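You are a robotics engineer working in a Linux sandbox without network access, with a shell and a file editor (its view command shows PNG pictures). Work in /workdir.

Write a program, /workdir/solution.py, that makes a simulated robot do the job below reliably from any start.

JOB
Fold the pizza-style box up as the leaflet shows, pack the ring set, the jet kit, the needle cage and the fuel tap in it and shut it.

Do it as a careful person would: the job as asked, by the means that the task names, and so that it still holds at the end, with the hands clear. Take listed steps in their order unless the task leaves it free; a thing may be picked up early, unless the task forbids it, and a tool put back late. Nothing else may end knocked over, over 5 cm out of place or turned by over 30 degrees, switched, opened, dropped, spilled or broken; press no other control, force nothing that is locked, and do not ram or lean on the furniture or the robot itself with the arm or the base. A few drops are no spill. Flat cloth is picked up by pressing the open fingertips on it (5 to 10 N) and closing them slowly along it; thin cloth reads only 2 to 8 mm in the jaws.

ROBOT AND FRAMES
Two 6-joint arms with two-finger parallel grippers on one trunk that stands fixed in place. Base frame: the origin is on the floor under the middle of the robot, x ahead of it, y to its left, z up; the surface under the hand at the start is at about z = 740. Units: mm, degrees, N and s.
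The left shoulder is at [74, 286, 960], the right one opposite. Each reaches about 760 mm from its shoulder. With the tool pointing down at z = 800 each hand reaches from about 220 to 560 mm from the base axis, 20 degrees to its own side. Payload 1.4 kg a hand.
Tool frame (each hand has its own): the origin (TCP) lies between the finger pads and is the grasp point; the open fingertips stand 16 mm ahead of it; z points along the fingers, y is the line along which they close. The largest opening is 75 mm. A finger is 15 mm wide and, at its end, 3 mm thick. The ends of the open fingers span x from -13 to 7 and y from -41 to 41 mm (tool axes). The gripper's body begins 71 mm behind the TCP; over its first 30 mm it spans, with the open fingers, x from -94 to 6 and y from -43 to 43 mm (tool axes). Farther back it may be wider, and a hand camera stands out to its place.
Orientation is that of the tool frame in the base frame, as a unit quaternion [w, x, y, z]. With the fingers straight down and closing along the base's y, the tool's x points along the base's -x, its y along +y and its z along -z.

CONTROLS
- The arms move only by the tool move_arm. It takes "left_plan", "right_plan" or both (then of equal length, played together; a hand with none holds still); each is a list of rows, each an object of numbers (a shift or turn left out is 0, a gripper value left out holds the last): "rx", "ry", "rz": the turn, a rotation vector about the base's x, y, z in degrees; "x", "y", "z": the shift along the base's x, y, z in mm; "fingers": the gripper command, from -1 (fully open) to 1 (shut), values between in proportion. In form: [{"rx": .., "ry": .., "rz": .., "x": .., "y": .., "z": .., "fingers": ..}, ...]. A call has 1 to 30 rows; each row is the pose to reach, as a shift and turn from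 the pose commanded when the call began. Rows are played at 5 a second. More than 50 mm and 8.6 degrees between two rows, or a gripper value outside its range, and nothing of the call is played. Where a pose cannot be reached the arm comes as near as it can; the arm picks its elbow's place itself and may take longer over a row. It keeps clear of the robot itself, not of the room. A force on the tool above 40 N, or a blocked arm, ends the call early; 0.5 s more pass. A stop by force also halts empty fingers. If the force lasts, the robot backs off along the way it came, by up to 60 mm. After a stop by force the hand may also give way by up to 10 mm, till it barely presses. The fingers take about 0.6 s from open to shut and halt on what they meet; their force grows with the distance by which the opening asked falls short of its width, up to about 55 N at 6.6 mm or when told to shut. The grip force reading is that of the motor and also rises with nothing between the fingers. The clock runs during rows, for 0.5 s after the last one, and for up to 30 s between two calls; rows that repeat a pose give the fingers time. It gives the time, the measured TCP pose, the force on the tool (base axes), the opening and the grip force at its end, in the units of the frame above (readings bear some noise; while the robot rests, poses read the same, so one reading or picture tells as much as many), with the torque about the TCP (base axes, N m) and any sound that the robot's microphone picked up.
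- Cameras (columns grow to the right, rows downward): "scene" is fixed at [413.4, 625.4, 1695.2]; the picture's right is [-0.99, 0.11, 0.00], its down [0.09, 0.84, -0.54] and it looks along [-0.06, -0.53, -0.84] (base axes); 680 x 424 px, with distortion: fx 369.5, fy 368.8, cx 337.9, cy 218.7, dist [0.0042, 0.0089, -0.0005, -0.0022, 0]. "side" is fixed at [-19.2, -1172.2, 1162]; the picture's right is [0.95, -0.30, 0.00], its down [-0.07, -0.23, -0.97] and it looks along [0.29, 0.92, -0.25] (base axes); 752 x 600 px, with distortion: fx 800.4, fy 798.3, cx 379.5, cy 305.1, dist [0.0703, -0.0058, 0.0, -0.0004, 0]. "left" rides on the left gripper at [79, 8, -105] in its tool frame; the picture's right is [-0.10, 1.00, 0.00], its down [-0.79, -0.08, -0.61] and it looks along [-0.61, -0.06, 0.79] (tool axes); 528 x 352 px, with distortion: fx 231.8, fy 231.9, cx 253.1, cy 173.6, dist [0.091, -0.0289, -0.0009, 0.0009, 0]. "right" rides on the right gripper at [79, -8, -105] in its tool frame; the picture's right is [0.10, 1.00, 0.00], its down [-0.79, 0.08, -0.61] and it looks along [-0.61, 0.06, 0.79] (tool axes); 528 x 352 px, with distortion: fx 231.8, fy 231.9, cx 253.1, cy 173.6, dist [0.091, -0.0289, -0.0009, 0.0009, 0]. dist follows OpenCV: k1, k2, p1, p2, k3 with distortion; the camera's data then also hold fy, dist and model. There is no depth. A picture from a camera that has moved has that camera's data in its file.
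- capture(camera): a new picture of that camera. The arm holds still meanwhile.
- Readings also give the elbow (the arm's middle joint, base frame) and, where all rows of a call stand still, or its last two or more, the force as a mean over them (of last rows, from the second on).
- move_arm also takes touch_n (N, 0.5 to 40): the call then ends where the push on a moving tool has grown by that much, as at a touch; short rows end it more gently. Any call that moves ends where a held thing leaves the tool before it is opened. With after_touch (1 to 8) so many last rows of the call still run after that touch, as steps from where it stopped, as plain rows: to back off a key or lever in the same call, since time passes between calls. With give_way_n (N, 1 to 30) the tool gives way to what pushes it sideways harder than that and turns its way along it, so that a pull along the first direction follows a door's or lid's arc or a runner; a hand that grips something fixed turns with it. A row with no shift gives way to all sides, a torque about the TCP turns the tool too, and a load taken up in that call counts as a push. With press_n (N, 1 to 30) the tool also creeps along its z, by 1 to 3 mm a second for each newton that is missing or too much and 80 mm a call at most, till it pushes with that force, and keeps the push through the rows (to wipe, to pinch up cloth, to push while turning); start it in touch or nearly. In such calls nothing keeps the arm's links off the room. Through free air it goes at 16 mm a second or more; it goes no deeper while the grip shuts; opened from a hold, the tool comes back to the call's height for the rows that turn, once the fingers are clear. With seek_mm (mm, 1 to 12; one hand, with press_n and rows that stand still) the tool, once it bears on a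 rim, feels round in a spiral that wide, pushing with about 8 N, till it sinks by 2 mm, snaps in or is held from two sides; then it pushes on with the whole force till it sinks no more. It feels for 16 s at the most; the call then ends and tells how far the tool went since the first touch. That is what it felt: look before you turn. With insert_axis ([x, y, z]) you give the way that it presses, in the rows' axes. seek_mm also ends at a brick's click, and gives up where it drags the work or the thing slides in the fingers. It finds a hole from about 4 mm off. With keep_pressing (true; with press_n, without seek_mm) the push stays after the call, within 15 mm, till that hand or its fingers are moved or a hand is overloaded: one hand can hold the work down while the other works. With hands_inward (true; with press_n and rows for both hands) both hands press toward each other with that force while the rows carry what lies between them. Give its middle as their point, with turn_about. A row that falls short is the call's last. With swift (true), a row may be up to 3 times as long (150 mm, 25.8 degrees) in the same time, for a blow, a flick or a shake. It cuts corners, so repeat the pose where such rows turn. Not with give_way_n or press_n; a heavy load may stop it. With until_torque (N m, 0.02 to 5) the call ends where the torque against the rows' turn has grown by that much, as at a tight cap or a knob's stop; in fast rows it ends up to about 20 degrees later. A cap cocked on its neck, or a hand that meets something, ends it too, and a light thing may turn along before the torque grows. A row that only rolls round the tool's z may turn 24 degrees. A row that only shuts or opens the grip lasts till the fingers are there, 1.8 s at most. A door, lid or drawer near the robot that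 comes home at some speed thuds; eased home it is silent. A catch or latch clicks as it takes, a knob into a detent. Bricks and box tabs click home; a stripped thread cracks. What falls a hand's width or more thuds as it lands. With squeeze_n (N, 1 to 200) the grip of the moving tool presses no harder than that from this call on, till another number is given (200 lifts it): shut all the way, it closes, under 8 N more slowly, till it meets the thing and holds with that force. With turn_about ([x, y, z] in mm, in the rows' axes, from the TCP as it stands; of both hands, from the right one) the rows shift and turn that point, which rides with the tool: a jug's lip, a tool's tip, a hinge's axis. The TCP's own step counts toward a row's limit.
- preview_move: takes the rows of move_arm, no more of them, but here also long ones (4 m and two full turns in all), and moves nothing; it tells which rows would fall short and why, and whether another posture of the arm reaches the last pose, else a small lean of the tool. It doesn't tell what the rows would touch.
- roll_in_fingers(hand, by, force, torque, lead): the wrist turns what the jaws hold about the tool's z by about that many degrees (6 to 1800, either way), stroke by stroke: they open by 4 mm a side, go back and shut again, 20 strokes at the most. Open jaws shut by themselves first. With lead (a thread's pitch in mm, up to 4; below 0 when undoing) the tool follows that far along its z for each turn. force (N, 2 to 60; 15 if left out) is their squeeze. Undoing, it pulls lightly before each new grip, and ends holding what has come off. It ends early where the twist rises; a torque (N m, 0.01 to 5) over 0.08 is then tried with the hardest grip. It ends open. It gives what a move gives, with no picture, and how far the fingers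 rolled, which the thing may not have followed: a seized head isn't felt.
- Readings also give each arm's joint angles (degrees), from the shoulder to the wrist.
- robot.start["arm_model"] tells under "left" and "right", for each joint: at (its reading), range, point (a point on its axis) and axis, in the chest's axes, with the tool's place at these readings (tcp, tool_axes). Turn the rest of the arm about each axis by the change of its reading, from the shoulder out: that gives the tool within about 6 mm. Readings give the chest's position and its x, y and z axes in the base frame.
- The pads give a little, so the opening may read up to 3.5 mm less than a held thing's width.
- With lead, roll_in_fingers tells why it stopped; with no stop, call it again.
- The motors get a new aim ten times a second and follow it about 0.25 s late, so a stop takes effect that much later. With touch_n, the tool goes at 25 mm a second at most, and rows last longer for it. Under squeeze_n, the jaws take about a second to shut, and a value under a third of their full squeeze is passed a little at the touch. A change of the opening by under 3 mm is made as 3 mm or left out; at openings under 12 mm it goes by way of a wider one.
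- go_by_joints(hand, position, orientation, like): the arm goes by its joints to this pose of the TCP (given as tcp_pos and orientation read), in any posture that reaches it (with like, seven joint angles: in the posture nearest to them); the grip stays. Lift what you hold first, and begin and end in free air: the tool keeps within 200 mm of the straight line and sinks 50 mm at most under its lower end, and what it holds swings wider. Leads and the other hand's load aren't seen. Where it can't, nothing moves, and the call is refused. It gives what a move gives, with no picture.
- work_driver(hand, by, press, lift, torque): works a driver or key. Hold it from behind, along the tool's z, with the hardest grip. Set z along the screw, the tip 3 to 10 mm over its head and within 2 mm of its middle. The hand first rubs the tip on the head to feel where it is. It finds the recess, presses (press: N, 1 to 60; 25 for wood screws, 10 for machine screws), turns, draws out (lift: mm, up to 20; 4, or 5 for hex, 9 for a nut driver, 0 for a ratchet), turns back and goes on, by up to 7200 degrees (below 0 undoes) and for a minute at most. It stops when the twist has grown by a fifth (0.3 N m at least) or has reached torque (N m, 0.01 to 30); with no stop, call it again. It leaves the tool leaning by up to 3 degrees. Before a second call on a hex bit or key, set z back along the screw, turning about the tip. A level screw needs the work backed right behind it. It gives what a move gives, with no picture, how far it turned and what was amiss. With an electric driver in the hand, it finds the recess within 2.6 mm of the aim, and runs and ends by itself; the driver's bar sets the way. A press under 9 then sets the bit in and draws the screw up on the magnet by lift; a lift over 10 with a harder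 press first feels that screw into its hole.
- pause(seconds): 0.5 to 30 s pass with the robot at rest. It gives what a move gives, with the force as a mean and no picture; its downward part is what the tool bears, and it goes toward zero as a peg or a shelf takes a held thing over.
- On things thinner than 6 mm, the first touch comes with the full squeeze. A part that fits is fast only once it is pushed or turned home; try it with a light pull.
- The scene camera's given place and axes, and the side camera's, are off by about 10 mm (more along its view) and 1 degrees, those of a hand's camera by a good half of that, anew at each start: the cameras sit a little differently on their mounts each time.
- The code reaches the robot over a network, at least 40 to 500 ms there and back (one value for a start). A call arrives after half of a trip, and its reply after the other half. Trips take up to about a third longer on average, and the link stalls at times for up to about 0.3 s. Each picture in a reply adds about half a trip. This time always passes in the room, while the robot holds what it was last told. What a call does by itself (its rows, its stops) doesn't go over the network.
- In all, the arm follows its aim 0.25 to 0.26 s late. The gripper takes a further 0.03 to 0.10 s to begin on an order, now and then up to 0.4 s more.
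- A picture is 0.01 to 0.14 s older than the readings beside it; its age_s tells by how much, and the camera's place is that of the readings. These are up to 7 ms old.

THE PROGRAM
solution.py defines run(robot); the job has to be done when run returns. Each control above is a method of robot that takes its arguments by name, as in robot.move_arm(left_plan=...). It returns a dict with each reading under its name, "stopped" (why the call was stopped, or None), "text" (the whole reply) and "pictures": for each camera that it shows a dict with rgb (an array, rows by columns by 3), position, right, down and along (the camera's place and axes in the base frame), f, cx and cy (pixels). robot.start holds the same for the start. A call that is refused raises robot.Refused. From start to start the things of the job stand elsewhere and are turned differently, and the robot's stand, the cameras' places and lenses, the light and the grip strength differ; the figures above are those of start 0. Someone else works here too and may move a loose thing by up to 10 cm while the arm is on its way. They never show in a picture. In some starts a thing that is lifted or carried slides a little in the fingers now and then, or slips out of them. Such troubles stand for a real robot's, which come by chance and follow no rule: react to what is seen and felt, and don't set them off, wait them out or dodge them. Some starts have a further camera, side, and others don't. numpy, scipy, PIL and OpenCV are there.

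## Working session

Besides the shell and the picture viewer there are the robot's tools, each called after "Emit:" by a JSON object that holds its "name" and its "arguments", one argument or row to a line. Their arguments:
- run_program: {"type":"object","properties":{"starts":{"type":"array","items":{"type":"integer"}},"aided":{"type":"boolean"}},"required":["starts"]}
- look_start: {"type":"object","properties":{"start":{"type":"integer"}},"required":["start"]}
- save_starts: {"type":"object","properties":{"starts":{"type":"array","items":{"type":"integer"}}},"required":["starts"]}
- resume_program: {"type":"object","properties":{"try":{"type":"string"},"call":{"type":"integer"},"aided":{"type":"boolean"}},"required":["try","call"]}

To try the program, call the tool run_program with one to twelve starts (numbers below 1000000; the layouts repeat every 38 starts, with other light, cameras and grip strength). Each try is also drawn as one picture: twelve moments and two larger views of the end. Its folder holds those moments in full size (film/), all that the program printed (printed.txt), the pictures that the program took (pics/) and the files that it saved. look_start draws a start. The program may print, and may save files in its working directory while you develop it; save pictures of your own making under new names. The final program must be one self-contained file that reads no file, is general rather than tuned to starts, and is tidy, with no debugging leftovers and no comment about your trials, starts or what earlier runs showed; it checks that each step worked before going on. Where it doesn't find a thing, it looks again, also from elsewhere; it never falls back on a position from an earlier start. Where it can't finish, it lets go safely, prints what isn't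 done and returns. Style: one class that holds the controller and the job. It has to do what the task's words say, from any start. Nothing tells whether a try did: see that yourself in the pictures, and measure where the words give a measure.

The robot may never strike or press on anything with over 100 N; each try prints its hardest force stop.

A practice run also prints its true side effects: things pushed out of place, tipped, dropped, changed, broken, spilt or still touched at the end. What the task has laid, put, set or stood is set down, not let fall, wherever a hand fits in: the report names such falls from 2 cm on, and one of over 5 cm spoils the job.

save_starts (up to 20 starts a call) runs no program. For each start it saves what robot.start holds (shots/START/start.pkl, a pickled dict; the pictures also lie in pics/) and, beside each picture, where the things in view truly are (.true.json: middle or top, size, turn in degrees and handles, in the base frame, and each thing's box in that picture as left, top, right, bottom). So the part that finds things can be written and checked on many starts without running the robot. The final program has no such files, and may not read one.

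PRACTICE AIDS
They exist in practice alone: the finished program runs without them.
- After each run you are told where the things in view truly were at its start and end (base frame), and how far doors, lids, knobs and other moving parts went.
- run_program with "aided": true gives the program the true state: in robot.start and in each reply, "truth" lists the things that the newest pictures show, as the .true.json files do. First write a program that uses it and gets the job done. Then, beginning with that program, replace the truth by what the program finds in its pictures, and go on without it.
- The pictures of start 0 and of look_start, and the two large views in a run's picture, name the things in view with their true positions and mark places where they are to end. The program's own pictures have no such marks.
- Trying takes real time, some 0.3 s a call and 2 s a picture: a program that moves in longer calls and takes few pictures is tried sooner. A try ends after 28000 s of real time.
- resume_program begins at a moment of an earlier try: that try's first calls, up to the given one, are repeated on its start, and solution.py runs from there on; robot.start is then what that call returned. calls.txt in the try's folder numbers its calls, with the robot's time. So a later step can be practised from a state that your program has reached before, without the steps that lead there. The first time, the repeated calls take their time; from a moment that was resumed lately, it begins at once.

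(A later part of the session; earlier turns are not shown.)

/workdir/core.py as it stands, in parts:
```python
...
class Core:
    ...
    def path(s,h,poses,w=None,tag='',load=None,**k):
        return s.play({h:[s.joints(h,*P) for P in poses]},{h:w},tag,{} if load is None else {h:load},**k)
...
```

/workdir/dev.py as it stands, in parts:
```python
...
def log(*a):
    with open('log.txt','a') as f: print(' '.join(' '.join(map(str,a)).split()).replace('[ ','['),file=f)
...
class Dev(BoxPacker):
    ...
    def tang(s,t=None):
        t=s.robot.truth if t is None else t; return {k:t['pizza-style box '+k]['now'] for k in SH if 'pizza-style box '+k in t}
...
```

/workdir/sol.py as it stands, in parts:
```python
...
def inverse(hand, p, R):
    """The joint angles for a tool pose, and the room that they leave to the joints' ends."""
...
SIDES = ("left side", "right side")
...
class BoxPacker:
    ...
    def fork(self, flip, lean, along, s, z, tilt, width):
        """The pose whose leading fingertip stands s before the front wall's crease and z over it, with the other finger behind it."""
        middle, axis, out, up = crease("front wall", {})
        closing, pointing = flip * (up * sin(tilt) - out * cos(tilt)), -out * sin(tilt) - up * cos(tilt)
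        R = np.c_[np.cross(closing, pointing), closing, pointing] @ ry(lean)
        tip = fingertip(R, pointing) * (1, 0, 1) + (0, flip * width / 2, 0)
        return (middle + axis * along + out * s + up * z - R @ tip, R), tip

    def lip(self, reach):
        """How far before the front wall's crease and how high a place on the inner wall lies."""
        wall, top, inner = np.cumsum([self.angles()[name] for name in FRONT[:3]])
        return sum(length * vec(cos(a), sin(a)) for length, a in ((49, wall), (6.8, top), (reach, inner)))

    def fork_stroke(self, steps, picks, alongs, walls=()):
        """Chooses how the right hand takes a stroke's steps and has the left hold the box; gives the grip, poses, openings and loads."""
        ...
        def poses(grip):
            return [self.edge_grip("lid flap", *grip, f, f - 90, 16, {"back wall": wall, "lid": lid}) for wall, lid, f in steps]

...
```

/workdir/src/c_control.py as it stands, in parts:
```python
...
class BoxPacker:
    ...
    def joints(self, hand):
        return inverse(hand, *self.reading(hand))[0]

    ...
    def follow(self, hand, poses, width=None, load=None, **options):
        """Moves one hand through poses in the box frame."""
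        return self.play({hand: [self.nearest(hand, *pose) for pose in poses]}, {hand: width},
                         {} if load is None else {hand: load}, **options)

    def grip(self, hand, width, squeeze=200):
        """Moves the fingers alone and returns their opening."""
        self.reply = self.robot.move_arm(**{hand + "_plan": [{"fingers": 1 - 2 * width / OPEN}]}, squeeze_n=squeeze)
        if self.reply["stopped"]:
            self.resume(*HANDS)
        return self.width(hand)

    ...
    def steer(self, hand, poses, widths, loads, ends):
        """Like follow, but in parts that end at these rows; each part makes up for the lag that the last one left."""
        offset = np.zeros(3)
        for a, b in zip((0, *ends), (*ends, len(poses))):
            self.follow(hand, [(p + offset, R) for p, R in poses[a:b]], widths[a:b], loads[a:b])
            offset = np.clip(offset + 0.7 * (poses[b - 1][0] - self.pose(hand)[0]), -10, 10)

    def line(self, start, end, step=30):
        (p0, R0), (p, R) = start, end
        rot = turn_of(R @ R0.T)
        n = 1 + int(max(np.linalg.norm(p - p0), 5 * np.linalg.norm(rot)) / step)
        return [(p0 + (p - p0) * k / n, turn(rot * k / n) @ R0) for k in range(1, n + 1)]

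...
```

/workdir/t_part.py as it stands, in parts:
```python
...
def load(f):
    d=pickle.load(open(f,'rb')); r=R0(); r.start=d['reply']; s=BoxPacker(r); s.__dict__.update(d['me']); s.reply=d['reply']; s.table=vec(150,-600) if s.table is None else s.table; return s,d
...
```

```bash
cd /workdir && sed -n 150,200p src/a_model.py; s=3; sed -n '/MARK turn_front_ears/,$p' runs/066_start$s/log.txt | grep -E "MARK|roll_over|seat_front|hold_wall|GO |END" | sed -E 's/ a\[[^]]*\]//; s/\[.stopped in row ([0-9]+) \(right hand\): (.{12}).*/STOP \1 \2/; s/ [0-9]+s roll_over//' | cut -c1-130 | grep -B3 -A3 seat_front | head -70
```

```text
    (p, R, _, _), (centres, radii) = forward(hand, q), balls(hand, q)
    points, sizes = np.vstack([hand_points(width)[:48] @ R.T + p, centres]), np.r_[[14] * 48, radii - 2]
    return (box_distance(points[:, None], BODY[:, 0], BODY[:, 1]).min(1) - sizes).min()


def hand_distance(points, width):
    """About how far points in the tool frame lie from the hand's surface."""
    x, y, z = points[:, 0], abs(points[:, 1]) - width / 2, points[:, 2]
    least, thick = (np.interp(-z, -FINGER[:, 0], FINGER[:, i]) for i in (1, 2))
    thick = thick - np.maximum(thick - 8, 0) * np.clip((6 - x) / (6 - least), 0, 1)
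    fingers = np.max([x - 6, (least - x) * 0.7, -y, y - thick, z - TIP, -71 - z], 0)
    return np.minimum(fingers, box_distance(points[:, None], HOUSING[:, 0], HOUSING[:, 1]).min(1))


# ---------------------------------------------------------------- the blank

def mirrored(outline):
    return [(-x, y) for x, y in outline[::-1]]


def symmetric(half):
    return half + mirrored(half)


CARD = 3.0
WALL = [(86.5, -88.3), (136, -88.3), (136, 88.3), (86.5, 88.3)]
FRONT_EAR = [(89.3, -88.3), (89.3, -146.7), (123, -146.7), (133.5, -128), (133.5, -88.3)]
BACK_EAR = [(89.3, 88.3), (133.5, 88.3), (133.5, 124), (123, 143), (89.3, 143)]
WING = [(81.5, 144), (91, 146.7), (100, 153), (110, 166), (122.5, 188), (122.5, 288.5), (81.5, 305)]
SLOT = [(29, -86.8), (66, -86.8), (66, -82.6), (29, -82.6)]
SLOTS = SLOT, mirrored(SLOT)
# name: the panel that it hangs on, the middle and the axis of its crease, its outline when flat
PANELS = {
    "floor": (None, (0, 0), (1, 0), symmetric([(86.5, -91.6), (86.5, 91.6)])),
    "left side": ("floor", (-86.5, 0), (0, 1), mirrored(WALL)),
    "right side": ("floor", (86.5, 0), (0, -1), WALL),
    "left front ear": ("left side", (-111.4, -88.3), (-1, 0), mirrored(FRONT_EAR)),
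    "right front ear": ("right side", (111.4, -88.3), (-1, 0), FRONT_EAR),
    "left back ear": ("left side", (-111.4, 88.3), (1, 0), mirrored(BACK_EAR)),
    "right back ear": ("right side", (111.4, 88.3), (1, 0), BACK_EAR),
    "front wall": ("floor", (0, -91.6), (-1, 0), symmetric([(88, -140.6), (88, -91.6)])),
    "wall top": ("front wall", (0, -140.6), (-1, 0), symmetric([(84, -147.4), (84, -140.6)])),
    "inner wall": ("wall top", (0, -147.4), (-1, 0),
                   symmetric([(30.5, -193), (32, -195.8), (63, -195.8), (64.5, -193), (81, -193), (84, -147.4)])),
    "back wall": ("floor", (0, 91.6), (1, 0), symmetric([(88, 91.6), (88, 140.5)])),
    "lid": ("back wall", (0, 140.5), (1, 0), symmetric([(81.5, 140.5), (81.5, 311.5)])),
    "left lid wing": ("lid", (-81.5, 238), (0, 1), mirrored(WING)),
    "right lid wing": ("lid", (81.5, 238), (0, -1), WING),
    "lid flap": ("lid", (0, 311.5), (1, 0), symmetric([(78.5, 311.5), (66, 352.5)])),
}
NAMES = list(PANELS)
257 r:[-45 -82 59] e[2 0 21] F[2 -2 29] w26/0 D57 | RS=82 RFE=91 FW=91 WT=14 IW=108
258 r:[-47 -94 62] e[0 -6 -2] F[-8 1 1] w41/2 D5 | RS=79 RFE=86 FW=78 WT=10 IW=89
259 r:[-46 -82 41] e[1 -1 0] F[-1 0 2] w26/3 D0 | RS=86 RFE=90 FW=90 WT=31 IW=119 STOP 9 the held thi
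260 564s seat_front r:[-40 -85 41] e[6 2 -3] F[-10 -2 1] w16/8 D5 | 414 -28 13 WT=41 IW=124
261 566s seat_front r:[-42 -86 41] e[1 -1 0] F[-2 0 0] w16/5 D0 | 414 -30 12 WT=42 STOP 4 the held thi
262 568s seat_front r:[-46 -89 36] e[1 -1 0] F[-3 -2 6] w9/38 D0 | RS=88 WT=55 STOP 7 the arm was 
263 570s seat_front r:[-47 -89 35] e[0 1 0] F[-6 -3 6] w10/38 D0 | WT=62 IW=117 STOP 6 the arm was 
264 572s seat_front r:[-46 -88 33] e[-1 1 0] F[-6 -3 5] w10/37 D0 | WT=70 IW=111 STOP 6 the arm was 
265 574s seat_front r:[-46 -88 34] e[-1 1 0] F[-6 -2 5] w10/35 D0 | STOP 6 the arm was 
266 575s seat_front r:[-45 -88 34] e[-1 1 0] F[-6 -2 5] w10/36 D0 | 416 -30 11 STOP 6 the arm was 
267 577s seat_front r:[-44 -88 35] e[2 -1 1] F[3 1 4] w30/0 D8 | WT=67 IW=99
268 r:[-52 -98 100] e[-4 -1 -10] F[7 1 0] w34/0 D7 | 417 -34 11 t1 RS=79 RFE=79 FW=51 WT=36 IW=70
END FAIL lock the front wall
```

View /workdir/start0/pics/000_side.png

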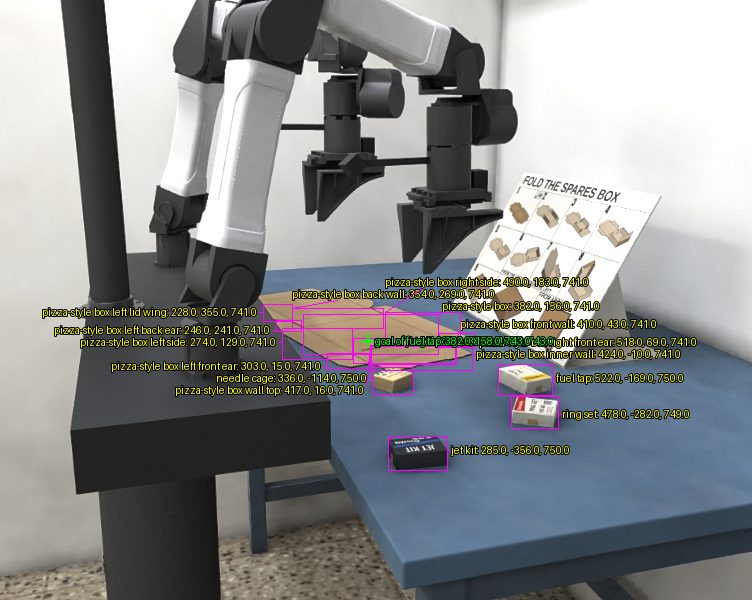

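```bash
cd /workdir && grep -hE " D(8[0-9]|9[0-9]|1[0-9][0-9]) " runs/06[0-6]*/log.txt | sed -E 's/ e\[[^]]*\]//' | awk '{for(i=1;i<=NF;i++) if($i ~ /^D[0-9]+$/) print substr($i,2), $3}' | sort -n | awk '{print $2, int($1/10)*10}' | uniq -c | sort -k2,2 -k3,3n | awk '{a[$2" "$3]+=$1} END{for(k in a) print k, a[k]}' | sort | tr '\n' ';'; echo; grep -h "blocked" runs/066*/log.txt | awk '{print $3}' | sort | uniq -c; grep -h "blocked" runs/066_start3/log.txt | tail -1; grep -n "" runs/066_start3/calls.txt | sed -n 260,263p | cut -c1-400
```

```text
ease_off 90 1;fold_flat 100 31;fold_flat 110 14;fold_flat 120 6;fold_flat 130 6;fold_flat 140 1;fold_flat 80 63;fold_flat 90 40;hold_down 80 3;hold_down 90 1;seat_front 80 9;travel 100 1;travel 110 11;travel 90 11;
     34 fold_flat
     24 seat_front
266 575s seat_front r:[-45 -88 34] e[-1 1 0] a[0 0 0] F[-6 -2 5] w10/36 D0 | 416 -30 11 ['stopped in row 6 (right hand): the arm was blocked; the commanded pose is now the measured one']
260:260 564.2 s move_arm
261:261 566.0 s move_arm
262:262 568.0 s move_arm
263:263 569.8 s move_arm
```

```bash
cd /workdir && cat > x.py <<'EOF'
# experiment harness: picks the restore point by the robot's clock
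import sys; sys.path.insert(0,'/workdir')
from dev import *
import traceback,glob
def boot(robot,points,cls=Dev):
    s=cls(robot); t=robot.start['t']
    def when(f):
        d=pickle.load(open('/workdir/runs/'+f+'.pkl','rb')); return (d['reply'] if isinstance(d,dict) else d[3])['t']
    f=min(points,key=lambda f:abs(when(f)-t)); log('FROM',f,t,when(f))
    (s.relook if 'look' in f else s.restore)(f); return s,f
def guard(fn):
    try: fn(); log('END ok')
    except Unfinished as e: log('END FAIL',e)
    except Exception: log('END CRASH',traceback.format_exc())
EOF
cat > lg.sh <<'EOF'
#!/bin/bash
# lg.sh dir pattern : compact log
grep -E "${2:-.}" /workdir/runs/$1/log.txt | sed -E 's/ a\[[^]]*\]//; s/\[.stopped in row ([0-9]+) \((right|left) hand\): (.{12}).*/STOP \1 \3/; s/ [0-9]+s / /' | cut -c1-${3:-140}
EOF
chmod +x lg.sh
cat > solution.py <<'EOF'
import sys; sys.path.insert(0,'/workdir')
from x import *
class X(Dev):
    def roll_over(self):
        s, z = self.lip(32)
        steps = [(max(s, 25) + 22, z, 52, 44, 0, 0), (max(s, 15), z, 52, 44, 1, 0), (max(s, 15) / 2 - 3, (z + 74) / 2, 52, 44, 2, 0),
                 (-10, 75, 52, 44, 3, -1), (-25, 74, 52, 44, 4, -2), (-29, 62, 40, 40, 2, -4), (-29, 48, 25, 34, 0.5, -5),
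                 (-26, 34, 10, 29, -0.5, -6), (-22, 20, 0, 25, 0, -6)]
        picks = (0, 50, 30), (4, 90, 60), (-1, 90, 150)
        hand, (grip, poses, widths, loads) = "right", self.fork_stroke(steps, picks, (56, 48, 62), SIDES[:1])
        self.steer(hand, poses[:6], widths[:6], loads[:6], (2, 4, 5))
        self.follow(hand, poses[6:7] + poses[6:], widths[6:7] + widths[6:], loads[6:7] + loads[6:], rest=2)
        def at(s,z,tilt,w,fy=0,fz=0,n=2):
            pose,tip=self.fork(*grip,s,z,tilt,w); self.follow(hand,[pose]*n,w,np.r_[0,fy,fz,tip],rest=1)
        for k in range(8):
            log('cycle',k)
            if self.var==0:
                at(-22,68,0,25); at(-22,56,0,25); at(-22,40,0,25); at(-22,20,0,25,0,-6)
            else:
                at(-30,70,0,33); at(-30,56,0,33,0,-2); at(-30,44,0,38,-2,-3); at(-22,30,0,25,0,-6)
            if self.pose(hand)[0][2]<50: break
def run(robot):
    s,f=boot(robot,['066_start6/look149','066_start10/look141'],X); s.var=int('10' in f[:12])
    guard(s.roll_over)
EOF
```

```text
(no output)
```

Emit:
{"name": "resume_program", "arguments": {
  "try": "066_start6",
  "call": 149,
  "aided": true
}}

```text
start 6: the program ran to its end; ended at 477 s after 45 calls; force stops 1, the hardest at 40 N; side effects: po box inner is still touched; po box left side is still touched; picture: runs/067_start6/film.png
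truly, at the start (base frame, mm): pizza-style box middle [468.0, 191.0, 741.0], turned 4.0 degrees; ring set middle [291.0, -304.0, 749.0], turned 137.0 degrees; pizza-style box inside top [468.0, 192.0, 743.0], turned 4.0 degrees; jet kit middle [260.0, 30.0, 750.0], turned -25.0 degrees; needle cage middle [309.0, -208.0, 750.0], turned 161.0 degrees; fuel tap middle [322.0, -103.0, 750.0], turned 87.0 degrees; pizza-style box left front ear middle [366.0, 65.0, 741.0], turned to -0.0 degrees (shut 90.0, open 0.0); pizza-style box left side middle [357.0, 182.0, 741.0], turned to 0.0 degrees (shut 90.0, open 0.0); pizza-style box front wall middle [476.0, 75.0, 741.0], turned to -0.0 degrees (shut 90.0, open 0.0); pizza-style box wall top middle [478.0, 47.0, 741.0], turned to -0.0 degrees (shut 90.0, open 0.0); pizza-style box left back ear middle [348.0, 298.0, 741.0], turned to 0.0 degrees (shut 90.0, open 0.0); pizza-style box inner wall middle [481.0, 20.0, 741.0], turned to 0.0 degrees (shut 90.0, open 0.0); pizza-style box back wall middle [459.0, 307.0, 741.0], turned to -0.0 degrees (shut 90.0, open 0.0); pizza-style box right front ear middle [587.0, 82.0, 741.0], turned to -0.0 degrees (shut 90.0, open 0.0); pizza-style box right side middle [579.0, 199.0, 741.0], turned to 0.0 degrees (shut 90.0, open 0.0); pizza-style box left lid wing middle [350.0, 413.0, 741.0], turned to 0.0 degrees (shut 90.0, open 0.0)
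truly, at the end (base frame, mm): pizza-style box middle [376.0, -45.0, 741.0], turned 11.0 degrees; ring set middle [337.0, -404.0, 749.0], turned 161.0 degrees; pizza-style box inside top [376.0, -43.0, 743.0], turned 11.0 degrees; jet kit middle [248.0, -405.0, 750.0], turned -28.0 degrees; needle cage middle [408.0, -388.0, 750.0], turned 167.0 degrees; fuel tap middle [487.0, -406.0, 750.0], turned -13.0 degrees; pizza-style box left front ear middle [337.0, -142.0, 765.0], turned to 90.1 degrees (shut 90.0, open 0.0); pizza-style box inner wall middle [389.0, -113.0, 797.0], turned to 84.0 degrees (shut 90.0, open 0.0); pizza-style box wall top middle [394.0, -138.0, 794.0], turned to 10.6 degrees (shut 90.0, open 0.0); pizza-style box left side middle [292.0, -60.0, 766.0], turned to 92.0 degrees (shut 90.0, open 0.0); pizza-style box left back ear middle [270.0, 53.0, 766.0], turned to -0.6 degrees (shut 90.0, open 0.0); pizza-style box front wall middle [394.0, -136.0, 766.0], turned to 85.9 degrees (shut 90.0, open 0.0); pizza-style box back wall middle [355.0, 70.0, 742.0], turned to 0.1 degrees (shut 90.0, open 0.0); pizza-style box right front ear middle [454.0, -118.0, 771.0], turned to 92.6 degrees (shut 90.0, open 0.0); pizza-style box right side middle [466.0, -27.0, 766.0], turned to 78.3 degrees (shut 90.0, open 0.0); pizza-style box left lid wing middle [234.0, 163.0, 742.0], turned to 0.1 degrees (shut 90.0, open 0.0)
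truly, parts that move: pizza-style box left front ear turns from 90 (shut) to 0 (open) degrees: -0 at the start, -4.3 to 142.2 on the way, 90.1 at the end; pizza-style box left side turns from 90 (shut) to 0 (open) degrees: 0 at the start, 0 to 136.8 on the way, 92 at the end; pizza-style box front wall turns from 90 (shut) to 0 (open) degrees: -0 at the start, -0.2 to 90.7 on the way, 85.9 at the end; pizza-style box wall top turns from 90 (shut) to 0 (open) degrees: -0 at the start, -0.1 to 13.8 on the way, 10.6 at the end; pizza-style box left back ear turns from 90 (shut) to 0 (open) degrees: 0 at the start, -4.3 to 0.3 on the way, -0.6 at the end; pizza-style box inner wall turns from 90 (shut) to 0 (open) degrees: 0 at the start, -0.1 to 87.8 on the way, 84 at the end; pizza-style box back wall turns from 90 (shut) to 0 (open) degrees: -0 at the start, -0.1 to 0.6 on the way, 0.1 at the end; pizza-style box right front ear turns from 90 (shut) to 0 (open) degrees: -0 at the start, -12.9 to 142.6 on the way, 92.6 at the end
```

Emit:
{"name": "resume_program", "arguments": {
  "try": "066_start10",
  "call": 141,
  "aided": true
}}

```text
start 10: the program ran to its end; ended at 390 s after 45 calls; force stops 0; side effects: po box inner is still touched; po box left side is still touched; picture: runs/068_start10/film.png
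truly, at the start (base frame, mm): pizza-style box middle [413.0, 180.0, 741.0], turned 17.0 degrees; ring set middle [240.0, 0.0, 749.0], turned 167.0 degrees; pizza-style box inside top [412.0, 181.0, 743.0], turned 17.0 degrees; jet kit middle [347.0, -179.0, 750.0], turned -165.0 degrees; needle cage middle [428.0, -259.0, 750.0], turned -121.0 degrees; fuel tap middle [352.0, -63.0, 750.0], turned 169.0 degrees; pizza-style box left side middle [306.0, 147.0, 741.0], turned to 0.0 degrees (shut 90.0, open 0.0); pizza-style box left front ear middle [341.0, 35.0, 741.0], turned to -0.0 degrees (shut 90.0, open 0.0); pizza-style box left back ear middle [272.0, 257.0, 741.0], turned to 0.0 degrees (shut 90.0, open 0.0); pizza-style box front wall middle [447.0, 69.0, 741.0], turned to -0.0 degrees (shut 90.0, open 0.0); pizza-style box wall top middle [455.0, 42.0, 741.0], turned to -0.0 degrees (shut 90.0, open 0.0); pizza-style box inner wall middle [464.0, 16.0, 741.0], turned to 0.0 degrees (shut 90.0, open 0.0); pizza-style box back wall middle [378.0, 291.0, 741.0], turned to -0.0 degrees (shut 90.0, open 0.0); pizza-style box left lid wing middle [248.0, 370.0, 741.0], turned to 0.0 degrees (shut 90.0, open 0.0); pizza-style box right side middle [519.0, 213.0, 741.0], turned to 0.0 degrees (shut 90.0, open 0.0); pizza-style box right front ear middle [553.0, 100.0, 741.0], turned to -0.0 degrees (shut 90.0, open 0.0)
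truly, at the end (base frame, mm): pizza-style box middle [380.0, -55.0, 741.0], turned 11.0 degrees; ring set middle [637.0, -365.0, 749.0], turned 84.0 degrees; pizza-style box inside top [380.0, -53.0, 743.0], turned 11.0 degrees; jet kit middle [233.0, -354.0, 750.0], turned 165.0 degrees; needle cage middle [544.0, -361.0, 750.0], turned 174.0 degrees; fuel tap middle [575.0, -287.0, 750.0], turned -177.0 degrees; pizza-style box left front ear middle [341.0, -152.0, 765.0], turned to 90.1 degrees (shut 90.0, open 0.0); pizza-style box inner wall middle [392.0, -121.0, 798.0], turned to 83.2 degrees (shut 90.0, open 0.0); pizza-style box wall top middle [397.0, -146.0, 794.0], turned to 7.6 degrees (shut 90.0, open 0.0); pizza-style box left side middle [296.0, -70.0, 766.0], turned to 92.0 degrees (shut 90.0, open 0.0); pizza-style box left back ear middle [275.0, 43.0, 766.0], turned to -0.1 degrees (shut 90.0, open 0.0); pizza-style box front wall middle [397.0, -145.0, 766.0], turned to 88.5 degrees (shut 90.0, open 0.0); pizza-style box back wall middle [359.0, 60.0, 742.0], turned to 0.1 degrees (shut 90.0, open 0.0); pizza-style box right front ear middle [458.0, -126.0, 772.0], turned to 97.8 degrees (shut 90.0, open 0.0); pizza-style box right side middle [470.0, -38.0, 766.0], turned to 77.6 degrees (shut 90.0, open 0.0); pizza-style box left lid wing middle [239.0, 154.0, 742.0], turned to 0.1 degrees (shut 90.0, open 0.0)
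truly, parts that move: pizza-style box left side turns from 90 (shut) to 0 (open) degrees: 0 at the start, 0 to 139.3 on the way, 92 at the end; pizza-style box left front ear turns from 90 (shut) to 0 (open) degrees: -0 at the start, -9.5 to 142.7 on the way, 90.1 at the end; pizza-style box left back ear turns from 90 (shut) to 0 (open) degrees: 0 at the start, -9.5 to 0.1 on the way, -0.1 at the end; pizza-style box front wall turns from 90 (shut) to 0 (open) degrees: -0 at the start, -0.2 to 90.7 on the way, 88.5 at the end; pizza-style box wall top turns from 90 (shut) to 0 (open) degrees: -0 at the start, -0 to 12.1 on the way, 7.6 at the end; pizza-style box inner wall turns from 90 (shut) to 0 (open) degrees: 0 at the start, -0.2 to 96.1 on the way, 83.2 at the end; pizza-style box back wall turns from 90 (shut) to 0 (open) degrees: -0 at the start, -0.2 to 0.7 on the way, 0.1 at the end; pizza-style box left lid wing turns from 90 (shut) to 0 (open) degrees: 0 at the start, 0 to 0.1 on the way, 0.1 at the end
```

```bash
cd /workdir; ls -t runs | head -3; for d in $(ls -t runs | head -2); do ./lg.sh $d "roll_over| at |cycle|END|FROM" 120; done
```

```text
068_start10
067_start6
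066_start20
FROM 066_start10/look141 326.0 325.9
150 roll_over r:[-59 -161 67] e[-4 4 2] F[5 -3 -2] w44/0 D8 | FW=47 IW=39
151 roll_over r:[-61 -106 67] e[-8 5 -1] F[4 -6 -3] w44/0 D12 | RFE=92 FW=88 IW=42
152 roll_over r:[-56 -94 66] e[-8 4 -2] F[-3 -3 -2] w44/0 D20 | LFE=90 RFE=99 FW=90 WT=7 IW=52
153 roll_over r:[-53 -90 67] e[-5 3 3] F[5 -3 3] w40/2 D12 | RS=71 RFE=102 WT=8 IW=61
154 roll_over r:[-54 -76 76] e[1 6 39] F[-3 -4 29] w25/0 D53 | RS=73 RFE=106 WT=12 IW=67
cycle 0
155 at r:[-54 -82 90] e[1 -4 2] F[2 -1 -2] w33/0 D11 | RFE=96 WT=7 IW=55
156 at r:[-53 -79 84] e[2 -1 10] F[1 0 13] w33/0 D23 | RS=75 RFE=98 WT=8 IW=67
157 at r:[-53 -82 80] e[2 -2 18] F[1 1 17] w38/0 D35 | IW=73
158 at r:[-53 -75 75] e[2 7 27] F[1 -2 26] w24/0 D49 | RS=78 RFE=99 WT=10 IW=78
cycle 1
159 at r:[-54 -82 90] e[1 -4 2] F[1 -1 -2] w33/0 D11 | RFE=91 WT=6 IW=57
160 at r:[-54 -80 81] e[2 -2 7] F[0 0 10] w33/0 D20 | RFE=90 IW=76
161 at r:[-53 -82 74] e[2 -1 12] F[0 2 14] w38/0 D31 | RFE=91 WT=8 IW=86
162 at r:[-53 -77 69] e[2 5 21] F[1 -2 23] w27/9 D42 | RS=80 IW=96
cycle 2
163 at r:[-55 -80 90] e[1 -2 3] F[1 -1 -3] w33/0 D11 | RS=75 RFE=89 FW=87 WT=4 IW=65
164 at r:[-54 -76 84] e[2 2 11] F[1 0 11] w33/0 D24 | RFE=90 IW=74
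165 at r:[-53 -78 77] e[2 3 15] F[-2 2 15] w38/1 D36 | RS=77 RFE=93 FW=90 IW=85
166 at r:[-54 -79 74] e[1 3 26] F[0 1 26] w26/4 D48 | RS=79 RFE=89 FW=86 WT=7 IW=90
cycle 3
167 at r:[-55 -81 91] e[0 -3 3] F[-1 -2 -3] w33/0 D11 | RS=73 RFE=87 FW=82 WT=5 IW=69
168 at r:[-54 -73 83] e[1 6 10] F[1 0 10] w33/0 D23 | RFE=99 FW=90 IW=72
169 at r:[-54 -75 79] e[1 6 18] F[-1 4 17] w38/1 D40 | RS=76 IW=77
170 at r:[-54 -69 77] e[1 13 29] F[-2 2 26] w25/0 D53 | IW=81
cycle 4
171 at r:[-55 -78 90] e[0 0 2] F[0 -2 -2] w33/0 D10 | RS=74 RFE=86 FW=79 IW=76
172 at r:[-54 -68 82] e[1 11 8] F[0 2 10] w33/1 D25 | RFE=100 FW=89
173 at r:[-54 -69 77] e[2 11 16] F[0 4 16] w38/2 D42 | RS=76 RFE=103 IW=80
174 at r:[-54 -74 76] e[1 8 28] F[-2 1 27] w26/4 D51 | WT=8
cycle 5
175 at r:[-55 -81 91] e[0 -3 4] F[0 -2 -3] w33/0 D10 | RS=73 RFE=87 FW=83 WT=5 IW=68
176 at r:[-54 -73 84] e[1 6 10] F[-1 -1 11] w33/0 D24 | RFE=99 FW=90 IW=72
177 at r:[-54 -75 80] e[1 5 18] F[0 4 16] w38/2 D40 | RS=76 IW=77
178 at r:[-54 -71 77] e[1 12 29] F[-1 1 27] w24/0 D53 | RS=77 RFE=97 FW=88 WT=7 IW=83
cycle 6
179 at r:[-55 -78 88] e[1 0 0] F[1 -1 -2] w34/0 D12 | RS=74 RFE=85 FW=77 IW=80
180 at r:[-54 -68 80] e[2 10 6] F[0 2 10] w34/1 D23 | RFE=100 FW=87
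181 at r:[-54 -69 77] e[2 11 15] F[3 5 18] w38/2 D42 | RS=76 RFE=103 IW=82
182 at r:[-55 -74 75] e[0 8 27] F[0 2 28] w25/2 D50 |
cycle 7
183 at r:[-55 -79 90] e[0 -1 2] F[1 -1 -3] w33/0 D11 | RS=74 RFE=87 FW=82 IW=72
184 at r:[-54 -70 82] e[1 8 8] F[0 0 11] w34/0 D23 | RFE=99 FW=90 IW=74
185 at r:[-54 -73 78] e[1 7 17] F[0 4 17] w39/2 D40 | RS=76 IW=79
186 at r:[-55 -76 75] e[1 6 28] F[0 2 27] w26/4 D50 | RFE=98 FW=89 IW=83
END ok
FROM 066_start6/look149 399.9 399.6
158 roll_over r:[-56 -168 63] e[-1 2 1] F[4 -4 -2] w44/0 D8 | FW=46
159 roll_over r:[-62 -106 67] e[-7 4 -1] F[4 -4 -2] w44/0 D12 | RS=71 RFE=93 FW=90 WT=6 IW=31
160 roll_over r:[-56 -93 68] e[-6 3 0] F[-1 -4 -1] w44/0 D19 | LFE=90 RFE=96 WT=10 IW=42
161 roll_over r:[-54 -88 68] e[-4 3 4] F[4 -4 3] w40/1 D12 | RS=73 RFE=99 WT=14 IW=54
162 roll_over r:[-54 -77 75] e[1 6 37] F[-1 -5 29] w25/0 D51 | RS=76 RFE=101 IW=70
cycle 0
163 at r:[-54 -83 90] e[1 -1 4] F[1 -1 -1] w25/0 D9 | RFE=89 WT=8 IW=53
164 at r:[-54 -80 80] e[2 3 6] F[0 1 7] w25/0 D16 | FW=88 WT=11 IW=71
165 at r:[-54 -78 74] e[2 4 16] F[1 -1 13] w25/0 D25 | RS=78 RFE=91 FW=89 IW=83
166 at r:[-55 -80 69] e[0 2 31] F[-2 1 30] w25/1 D53 |
cycle 1
167 at r:[-54 -85 89] e[2 -3 3] F[-1 -1 -2] w25/0 D10 | RFE=89 FW=86 WT=6 IW=59
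168 at r:[-54 -80 79] e[2 2 5] F[1 -1 6] w25/0 D15 | WT=10 IW=78
169 at r:[-53 -81 74] e[2 1 16] F[-2 0 13] w25/1 D25 | RFE=91 FW=88 IW=85
170 at r:[-55 -80 69] e[0 2 31] F[-2 1 30] w25/0 D52 | RFE=89 FW=87 IW=88
cycle 2
171 at r:[-54 -86 88] e[1 -4 3] F[-1 0 -3] w25/0 D11 | FW=84 WT=6 IW=63
172 at r:[-54 -82 78] e[1 1 5] F[1 0 6] w25/0 D15 | WT=9 IW=80
173 at r:[-54 -78 74] e[2 5 16] F[0 0 12] w25/0 D26 | RFE=95 FW=89 IW=85
174 at r:[-56 -80 69] e[-1 2 31] F[-1 0 30] w25/1 D53 | RFE=92 FW=87 IW=87
cycle 3
175 at r:[-55 -87 88] e[1 -4 2] F[-1 1 -2] w25/0 D11 | RFE=88 FW=83 WT=6 IW=65
176 at r:[-54 -83 79] e[2 -1 5] F[1 0 7] w25/0 D15 | WT=9 IW=81
177 at r:[-54 -78 74] e[2 4 16] F[0 0 13] w25/1 D25 | RFE=96 FW=89 IW=85
178 at r:[-57 -80 69] e[-1 2 31] F[0 0 30] w25/1 D52 |
cycle 4
179 at r:[-55 -87 89] e[0 -5 3] F[0 0 -3] w25/0 D11 | RFE=88 FW=83 WT=6 IW=64
180 at r:[-54 -82 79] e[1 0 6] F[-5 -2 4] w25/0 D12 | WT=9 IW=81
181 at r:[-54 -77 75] e[1 5 17] F[1 -1 14] w25/0 D26 | RFE=95 FW=89 IW=83
182 at r:[-56 -77 69] e[-1 5 31] F[-1 1 29] w26/2 D53 |
cycle 5
183 at r:[-55 -86 90] e[0 -4 4] F[0 0 -3] w25/0 D9 | RFE=88 FW=83 WT=6 IW=63
184 at r:[-54 -82 79] e[1 0 6] F[-1 -1 6] w25/0 D15 | RS=77 WT=9 IW=81
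185 at r:[-54 -77 75] e[1 5 17] F[1 -1 13] w25/1 D27 | RFE=95 FW=88 IW=83
186 at r:[-57 -78 70] e[-2 4 32] F[-2 1 30] w25/0 D53 | WT=10
cycle 6
187 at r:[-54 -86 89] e[1 -4 3] F[-2 0 -2] w25/0 D10 | RFE=87 FW=82 WT=7 IW=66
188 at r:[-54 -82 79] e[1 0 6] F[0 -2 7] w25/0 D15 | WT=9 IW=81
189 at r:[-54 -77 75] e[1 5 17] F[0 -1 14] w25/1 D27 | RFE=96 FW=88 IW=83
190 at r:[-57 -80 70] e[-1 2 32] F[-1 0 30] w25/0 D53 | WT=10
cycle 7
191 at r:[-54 -85 88] e[1 -3 2] F[0 -2 -3] w25/0 D11 | RFE=88 FW=83 WT=7 IW=67
192 at r:[-54 -81 79] e[1 1 5] F[0 -1 7] w25/0 D15 | WT=9 IW=81
193 at r:[-54 -79 75] e[2 3 17] F[0 0 13] w25/1 D27 | RFE=94 FW=87 IW=84
194 at r:[-57 -79 70] e[-2 3 32] F[-1 0 30] w25/0 D52 | RS=78 WT=10
END ok
```

```bash
cd /workdir && cat > solution.py <<'EOF'
import sys; sys.path.insert(0,'/workdir')
from x import *
class X(Dev):
    def roll_over(self):
        s, z = self.lip(32)
        steps = [(max(s, 25) + 22, z, 52, 44, 0, 0), (max(s, 15), z, 52, 44, 1, 0), (max(s, 15) / 2 - 3, (z + 74) / 2, 52, 44, 2, 0),
                 (-10, 75, 52, 44, 3, -1), (-25, 74, 52, 44, 4, -2), (-29, 62, 40, 40, 2, -4), (-29, 48, 25, 34, 0.5, -5),
                 (-26, 34, 10, 29, -0.5, -6), (-22, 20, 0, 25, 0, -6)]
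        picks = (0, 50, 30), (4, 90, 60), (-1, 90, 150)
        hand, (grip, poses, widths, loads) = "right", self.fork_stroke(steps, picks, (56, 48, 62), SIDES[:1])
        self.steer(hand, poses[:6], widths[:6], loads[:6], (2, 4, 5))
        def at(s,z,tilt,w,fy=0,fz=0,n=2):
            pose,tip=self.fork(*grip,s,z,tilt,w); self.go(hand,*pose,w,np.r_[0,fy,fz,tip],rest=n)
        for k in range(8):
            log('cycle',k)
            if not self.follow(hand, poses[6:7] + poses[6:], widths[6:7] + widths[6:], loads[6:7] + loads[6:], rest=2):
                self.follow(hand, poses[-1:]*2, widths[-1], loads[-1], rest=2)
            if self.pose(hand)[0][2]<57: break
            at(*((-22,57,40,44) if self.var else (-25,52,35,44)))
        end = self.fork(grip[0], HEEL_LEAN, grip[2], -9, 16, -2, 10)[0]
        self.follow(hand, self.line(poses[-1], (end[0] + UP * 10, end[1]), 30), [24, 21, 18, 16], np.zeros(6), free=True)
        self.follow(hand, [end] * 3, 16, np.zeros(6))
        def seat(f,w,**k):
            if self.locked: return
            self.follow(hand,[end]*3,w,[np.r_[-UP*(self.f+(f-self.f)*a),HEEL] for a in (.4,.8,1)],rest=2,**k); self.f=f
            log('   f',f,'w',w,k,'dq',inverse(hand,*self.sent[hand])[0]-self.joints(hand),{k:v for k,v in self.tang().items() if k in FRONT[:3]}.values(),self.tang()['right side'])
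        self.f=0
        for f,w in ((12,16),(20,16),(24,16),(27,16),(27,11),(27,8),(27,4),(15,4),(5,4),(27,4),(27,11),(5,11),(27,11),(5,8),(27,8),(30,8)): seat(f,w)
def run(robot):
    s,f=boot(robot,['066_start6/look149','066_start10/look141'],X); s.var=int('10' in f[:12])
    guard(s.roll_over)
EOF
```

```text
(no output)
```

Emit:
{"name": "resume_program", "arguments": {
  "try": "066_start6",
  "call": 149,
  "aided": true
}}

```text
start 6: the program ran to its end; ended at 483 s after 40 calls; force stops 0; side effects: po box front is still touched; po box inner is still touched; po box left side is still touched; po box roll is still touched; picture: runs/069_start6/film.png
truly, at the start (base frame, mm): pizza-style box middle [468.0, 191.0, 741.0], turned 4.0 degrees; ring set middle [291.0, -304.0, 749.0], turned 137.0 degrees; pizza-style box inside top [468.0, 192.0, 743.0], turned 4.0 degrees; jet kit middle [260.0, 30.0, 750.0], turned -25.0 degrees; needle cage middle [309.0, -208.0, 750.0], turned 161.0 degrees; fuel tap middle [322.0, -103.0, 750.0], turned 87.0 degrees; pizza-style box left front ear middle [366.0, 65.0, 741.0], turned to -0.0 degrees (shut 90.0, open 0.0); pizza-style box left side middle [357.0, 182.0, 741.0], turned to 0.0 degrees (shut 90.0, open 0.0); pizza-style box front wall middle [476.0, 75.0, 741.0], turned to -0.0 degrees (shut 90.0, open 0.0); pizza-style box wall top middle [478.0, 47.0, 741.0], turned to -0.0 degrees (shut 90.0, open 0.0); pizza-style box left back ear middle [348.0, 298.0, 741.0], turned to 0.0 degrees (shut 90.0, open 0.0); pizza-style box inner wall middle [481.0, 20.0, 741.0], turned to 0.0 degrees (shut 90.0, open 0.0); pizza-style box back wall middle [459.0, 307.0, 741.0], turned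 to -0.0 degrees (shut 90.0, open 0.0); pizza-style box right front ear middle [587.0, 82.0, 741.0], turned to -0.0 degrees (shut 90.0, open 0.0); pizza-style box right side middle [579.0, 199.0, 741.0], turned to 0.0 degrees (shut 90.0, open 0.0); pizza-style box left lid wing middle [350.0, 413.0, 741.0], turned to 0.0 degrees (shut 90.0, open 0.0)
truly, at the end (base frame, mm): pizza-style box middle [378.0, -48.0, 742.0], turned 9.0 degrees; ring set middle [337.0, -404.0, 749.0], turned 161.0 degrees; pizza-style box inside top [378.0, -47.0, 743.0], turned 9.0 degrees; jet kit middle [248.0, -405.0, 750.0], turned -28.0 degrees; needle cage middle [408.0, -388.0, 750.0], turned 167.0 degrees; fuel tap middle [487.0, -406.0, 750.0], turned -13.0 degrees; pizza-style box left front ear middle [337.0, -144.0, 765.0], turned to 89.9 degrees (shut 90.0, open 0.0); pizza-style box inner wall middle [392.0, -132.0, 766.0], turned to 90.9 degrees (shut 90.0, open 0.0); pizza-style box front wall middle [393.0, -138.0, 766.0], turned to 90.5 degrees (shut 90.0, open 0.0); pizza-style box wall top middle [392.0, -135.0, 791.0], turned to 89.7 degrees (shut 90.0, open 0.0); pizza-style box left side middle [294.0, -62.0, 766.0], turned to 91.6 degrees (shut 90.0, open 0.0); pizza-style box left back ear middle [275.0, 52.0, 766.0], turned to -0.6 degrees (shut 90.0, open 0.0); pizza-style box right front ear middle [449.0, -126.0, 766.0], turned to 90.0 degrees (shut 90.0, open 0.0); pizza-style box back wall middle [360.0, 67.0, 742.0], turned to -0.0 degrees (shut 90.0, open 0.0); pizza-style box right side middle [464.0, -34.0, 766.0], turned to 89.2 degrees (shut 90.0, open 0.0); pizza-style box left lid wing middle [242.0, 163.0, 742.0], turned to 0.1 degrees (shut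 90.0, open 0.0)
truly, parts that move: pizza-style box left front ear turns from 90 (shut) to 0 (open) degrees: -0 at the start, -0 to 90.2 on the way, 89.9 at the end; pizza-style box left side turns from 90 (shut) to 0 (open) degrees: 0 at the start, 0 to 92 on the way, 91.6 at the end; pizza-style box front wall turns from 90 (shut) to 0 (open) degrees: -0 at the start, -0 to 90.7 on the way, 90.5 at the end; pizza-style box wall top turns from 90 (shut) to 0 (open) degrees: -0 at the start, -0 to 89.7 on the way, 89.7 at the end; pizza-style box left back ear turns from 90 (shut) to 0 (open) degrees: 0 at the start, -0.6 to 0 on the way, -0.6 at the end; pizza-style box inner wall turns from 90 (shut) to 0 (open) degrees: 0 at the start, 0 to 125.5 on the way, 90.9 at the end; pizza-style box back wall turns from 90 (shut) to 0 (open) degrees: -0 at the start, -0.3 to 0.2 on the way, -0 at the end; pizza-style box right front ear turns from 90 (shut) to 0 (open) degrees: -0 at the start, -0 to 101.1 on the way, 90 at the end
```

Emit:
{"name": "resume_program", "arguments": {
  "try": "066_start10",
  "call": 141,
  "aided": true
}}

```text
start 10: the program ran to its end; ended at 400 s after 40 calls; force stops 0; side effects: po box front is still touched; po box inner is still touched; po box left side is still touched; po box roll is still touched; picture: runs/070_start10/film.png
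truly, at the start (base frame, mm): pizza-style box middle [413.0, 180.0, 741.0], turned 17.0 degrees; ring set middle [240.0, 0.0, 749.0], turned 167.0 degrees; pizza-style box inside top [412.0, 181.0, 743.0], turned 17.0 degrees; jet kit middle [347.0, -179.0, 750.0], turned -165.0 degrees; needle cage middle [428.0, -259.0, 750.0], turned -121.0 degrees; fuel tap middle [352.0, -63.0, 750.0], turned 169.0 degrees; pizza-style box left side middle [306.0, 147.0, 741.0], turned to 0.0 degrees (shut 90.0, open 0.0); pizza-style box left front ear middle [341.0, 35.0, 741.0], turned to -0.0 degrees (shut 90.0, open 0.0); pizza-style box left back ear middle [272.0, 257.0, 741.0], turned to 0.0 degrees (shut 90.0, open 0.0); pizza-style box front wall middle [447.0, 69.0, 741.0], turned to -0.0 degrees (shut 90.0, open 0.0); pizza-style box wall top middle [455.0, 42.0, 741.0], turned to -0.0 degrees (shut 90.0, open 0.0); pizza-style box inner wall middle [464.0, 16.0, 741.0], turned to 0.0 degrees (shut 90.0, open 0.0); pizza-style box back wall middle [378.0, 291.0, 741.0], turned to -0.0 degrees (shut 90.0, open 0.0); pizza-style box left lid wing middle [248.0, 370.0, 741.0], turned to 0.0 degrees (shut 90.0, open 0.0); pizza-style box right side middle [519.0, 213.0, 741.0], turned to 0.0 degrees (shut 90.0, open 0.0); pizza-style box right front ear middle [553.0, 100.0, 741.0], turned to -0.0 degrees (shut 90.0, open 0.0)
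truly, at the end (base frame, mm): pizza-style box middle [382.0, -57.0, 742.0], turned 9.0 degrees; ring set middle [637.0, -365.0, 749.0], turned 84.0 degrees; pizza-style box inside top [382.0, -55.0, 743.0], turned 9.0 degrees; jet kit middle [233.0, -354.0, 750.0], turned 165.0 degrees; needle cage middle [544.0, -361.0, 750.0], turned 174.0 degrees; fuel tap middle [575.0, -287.0, 750.0], turned -177.0 degrees; pizza-style box left front ear middle [341.0, -153.0, 765.0], turned to 89.6 degrees (shut 90.0, open 0.0); pizza-style box inner wall middle [396.0, -141.0, 769.0], turned to 110.3 degrees (shut 90.0, open 0.0); pizza-style box front wall middle [397.0, -147.0, 766.0], turned to 90.0 degrees (shut 90.0, open 0.0); pizza-style box wall top middle [396.0, -144.0, 792.0], turned to 69.7 degrees (shut 90.0, open 0.0); pizza-style box left side middle [298.0, -71.0, 766.0], turned to 91.8 degrees (shut 90.0, open 0.0); pizza-style box left back ear middle [279.0, 44.0, 766.0], turned to -0.1 degrees (shut 90.0, open 0.0); pizza-style box right front ear middle [454.0, -135.0, 767.0], turned to 89.6 degrees (shut 90.0, open 0.0); pizza-style box back wall middle [364.0, 58.0, 742.0], turned to -0.0 degrees (shut 90.0, open 0.0); pizza-style box right side middle [468.0, -43.0, 766.0], turned to 88.3 degrees (shut 90.0, open 0.0); pizza-style box left lid wing middle [246.0, 154.0, 742.0], turned to 0.1 degrees (shut 90.0, open 0.0)
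truly, parts that move: pizza-style box left side turns from 90 (shut) to 0 (open) degrees: 0 at the start, 0 to 92 on the way, 91.8 at the end; pizza-style box left front ear turns from 90 (shut) to 0 (open) degrees: -0 at the start, -0 to 90.3 on the way, 89.6 at the end; pizza-style box left back ear turns from 90 (shut) to 0 (open) degrees: 0 at the start, -0.1 to 0 on the way, -0.1 at the end; pizza-style box front wall turns from 90 (shut) to 0 (open) degrees: -0 at the start, -0 to 90.7 on the way, 90 at the end; pizza-style box wall top turns from 90 (shut) to 0 (open) degrees: -0 at the start, -0 to 72.4 on the way, 69.7 at the end; pizza-style box inner wall turns from 90 (shut) to 0 (open) degrees: 0 at the start, 0 to 126.9 on the way, 110.3 at the end; pizza-style box back wall turns from 90 (shut) to 0 (open) degrees: -0 at the start, -0.2 to 0.2 on the way, -0 at the end; pizza-style box left lid wing turns from 90 (shut) to 0 (open) degrees: 0 at the start, 0 to 0.1 on the way, 0.1 at the end
```

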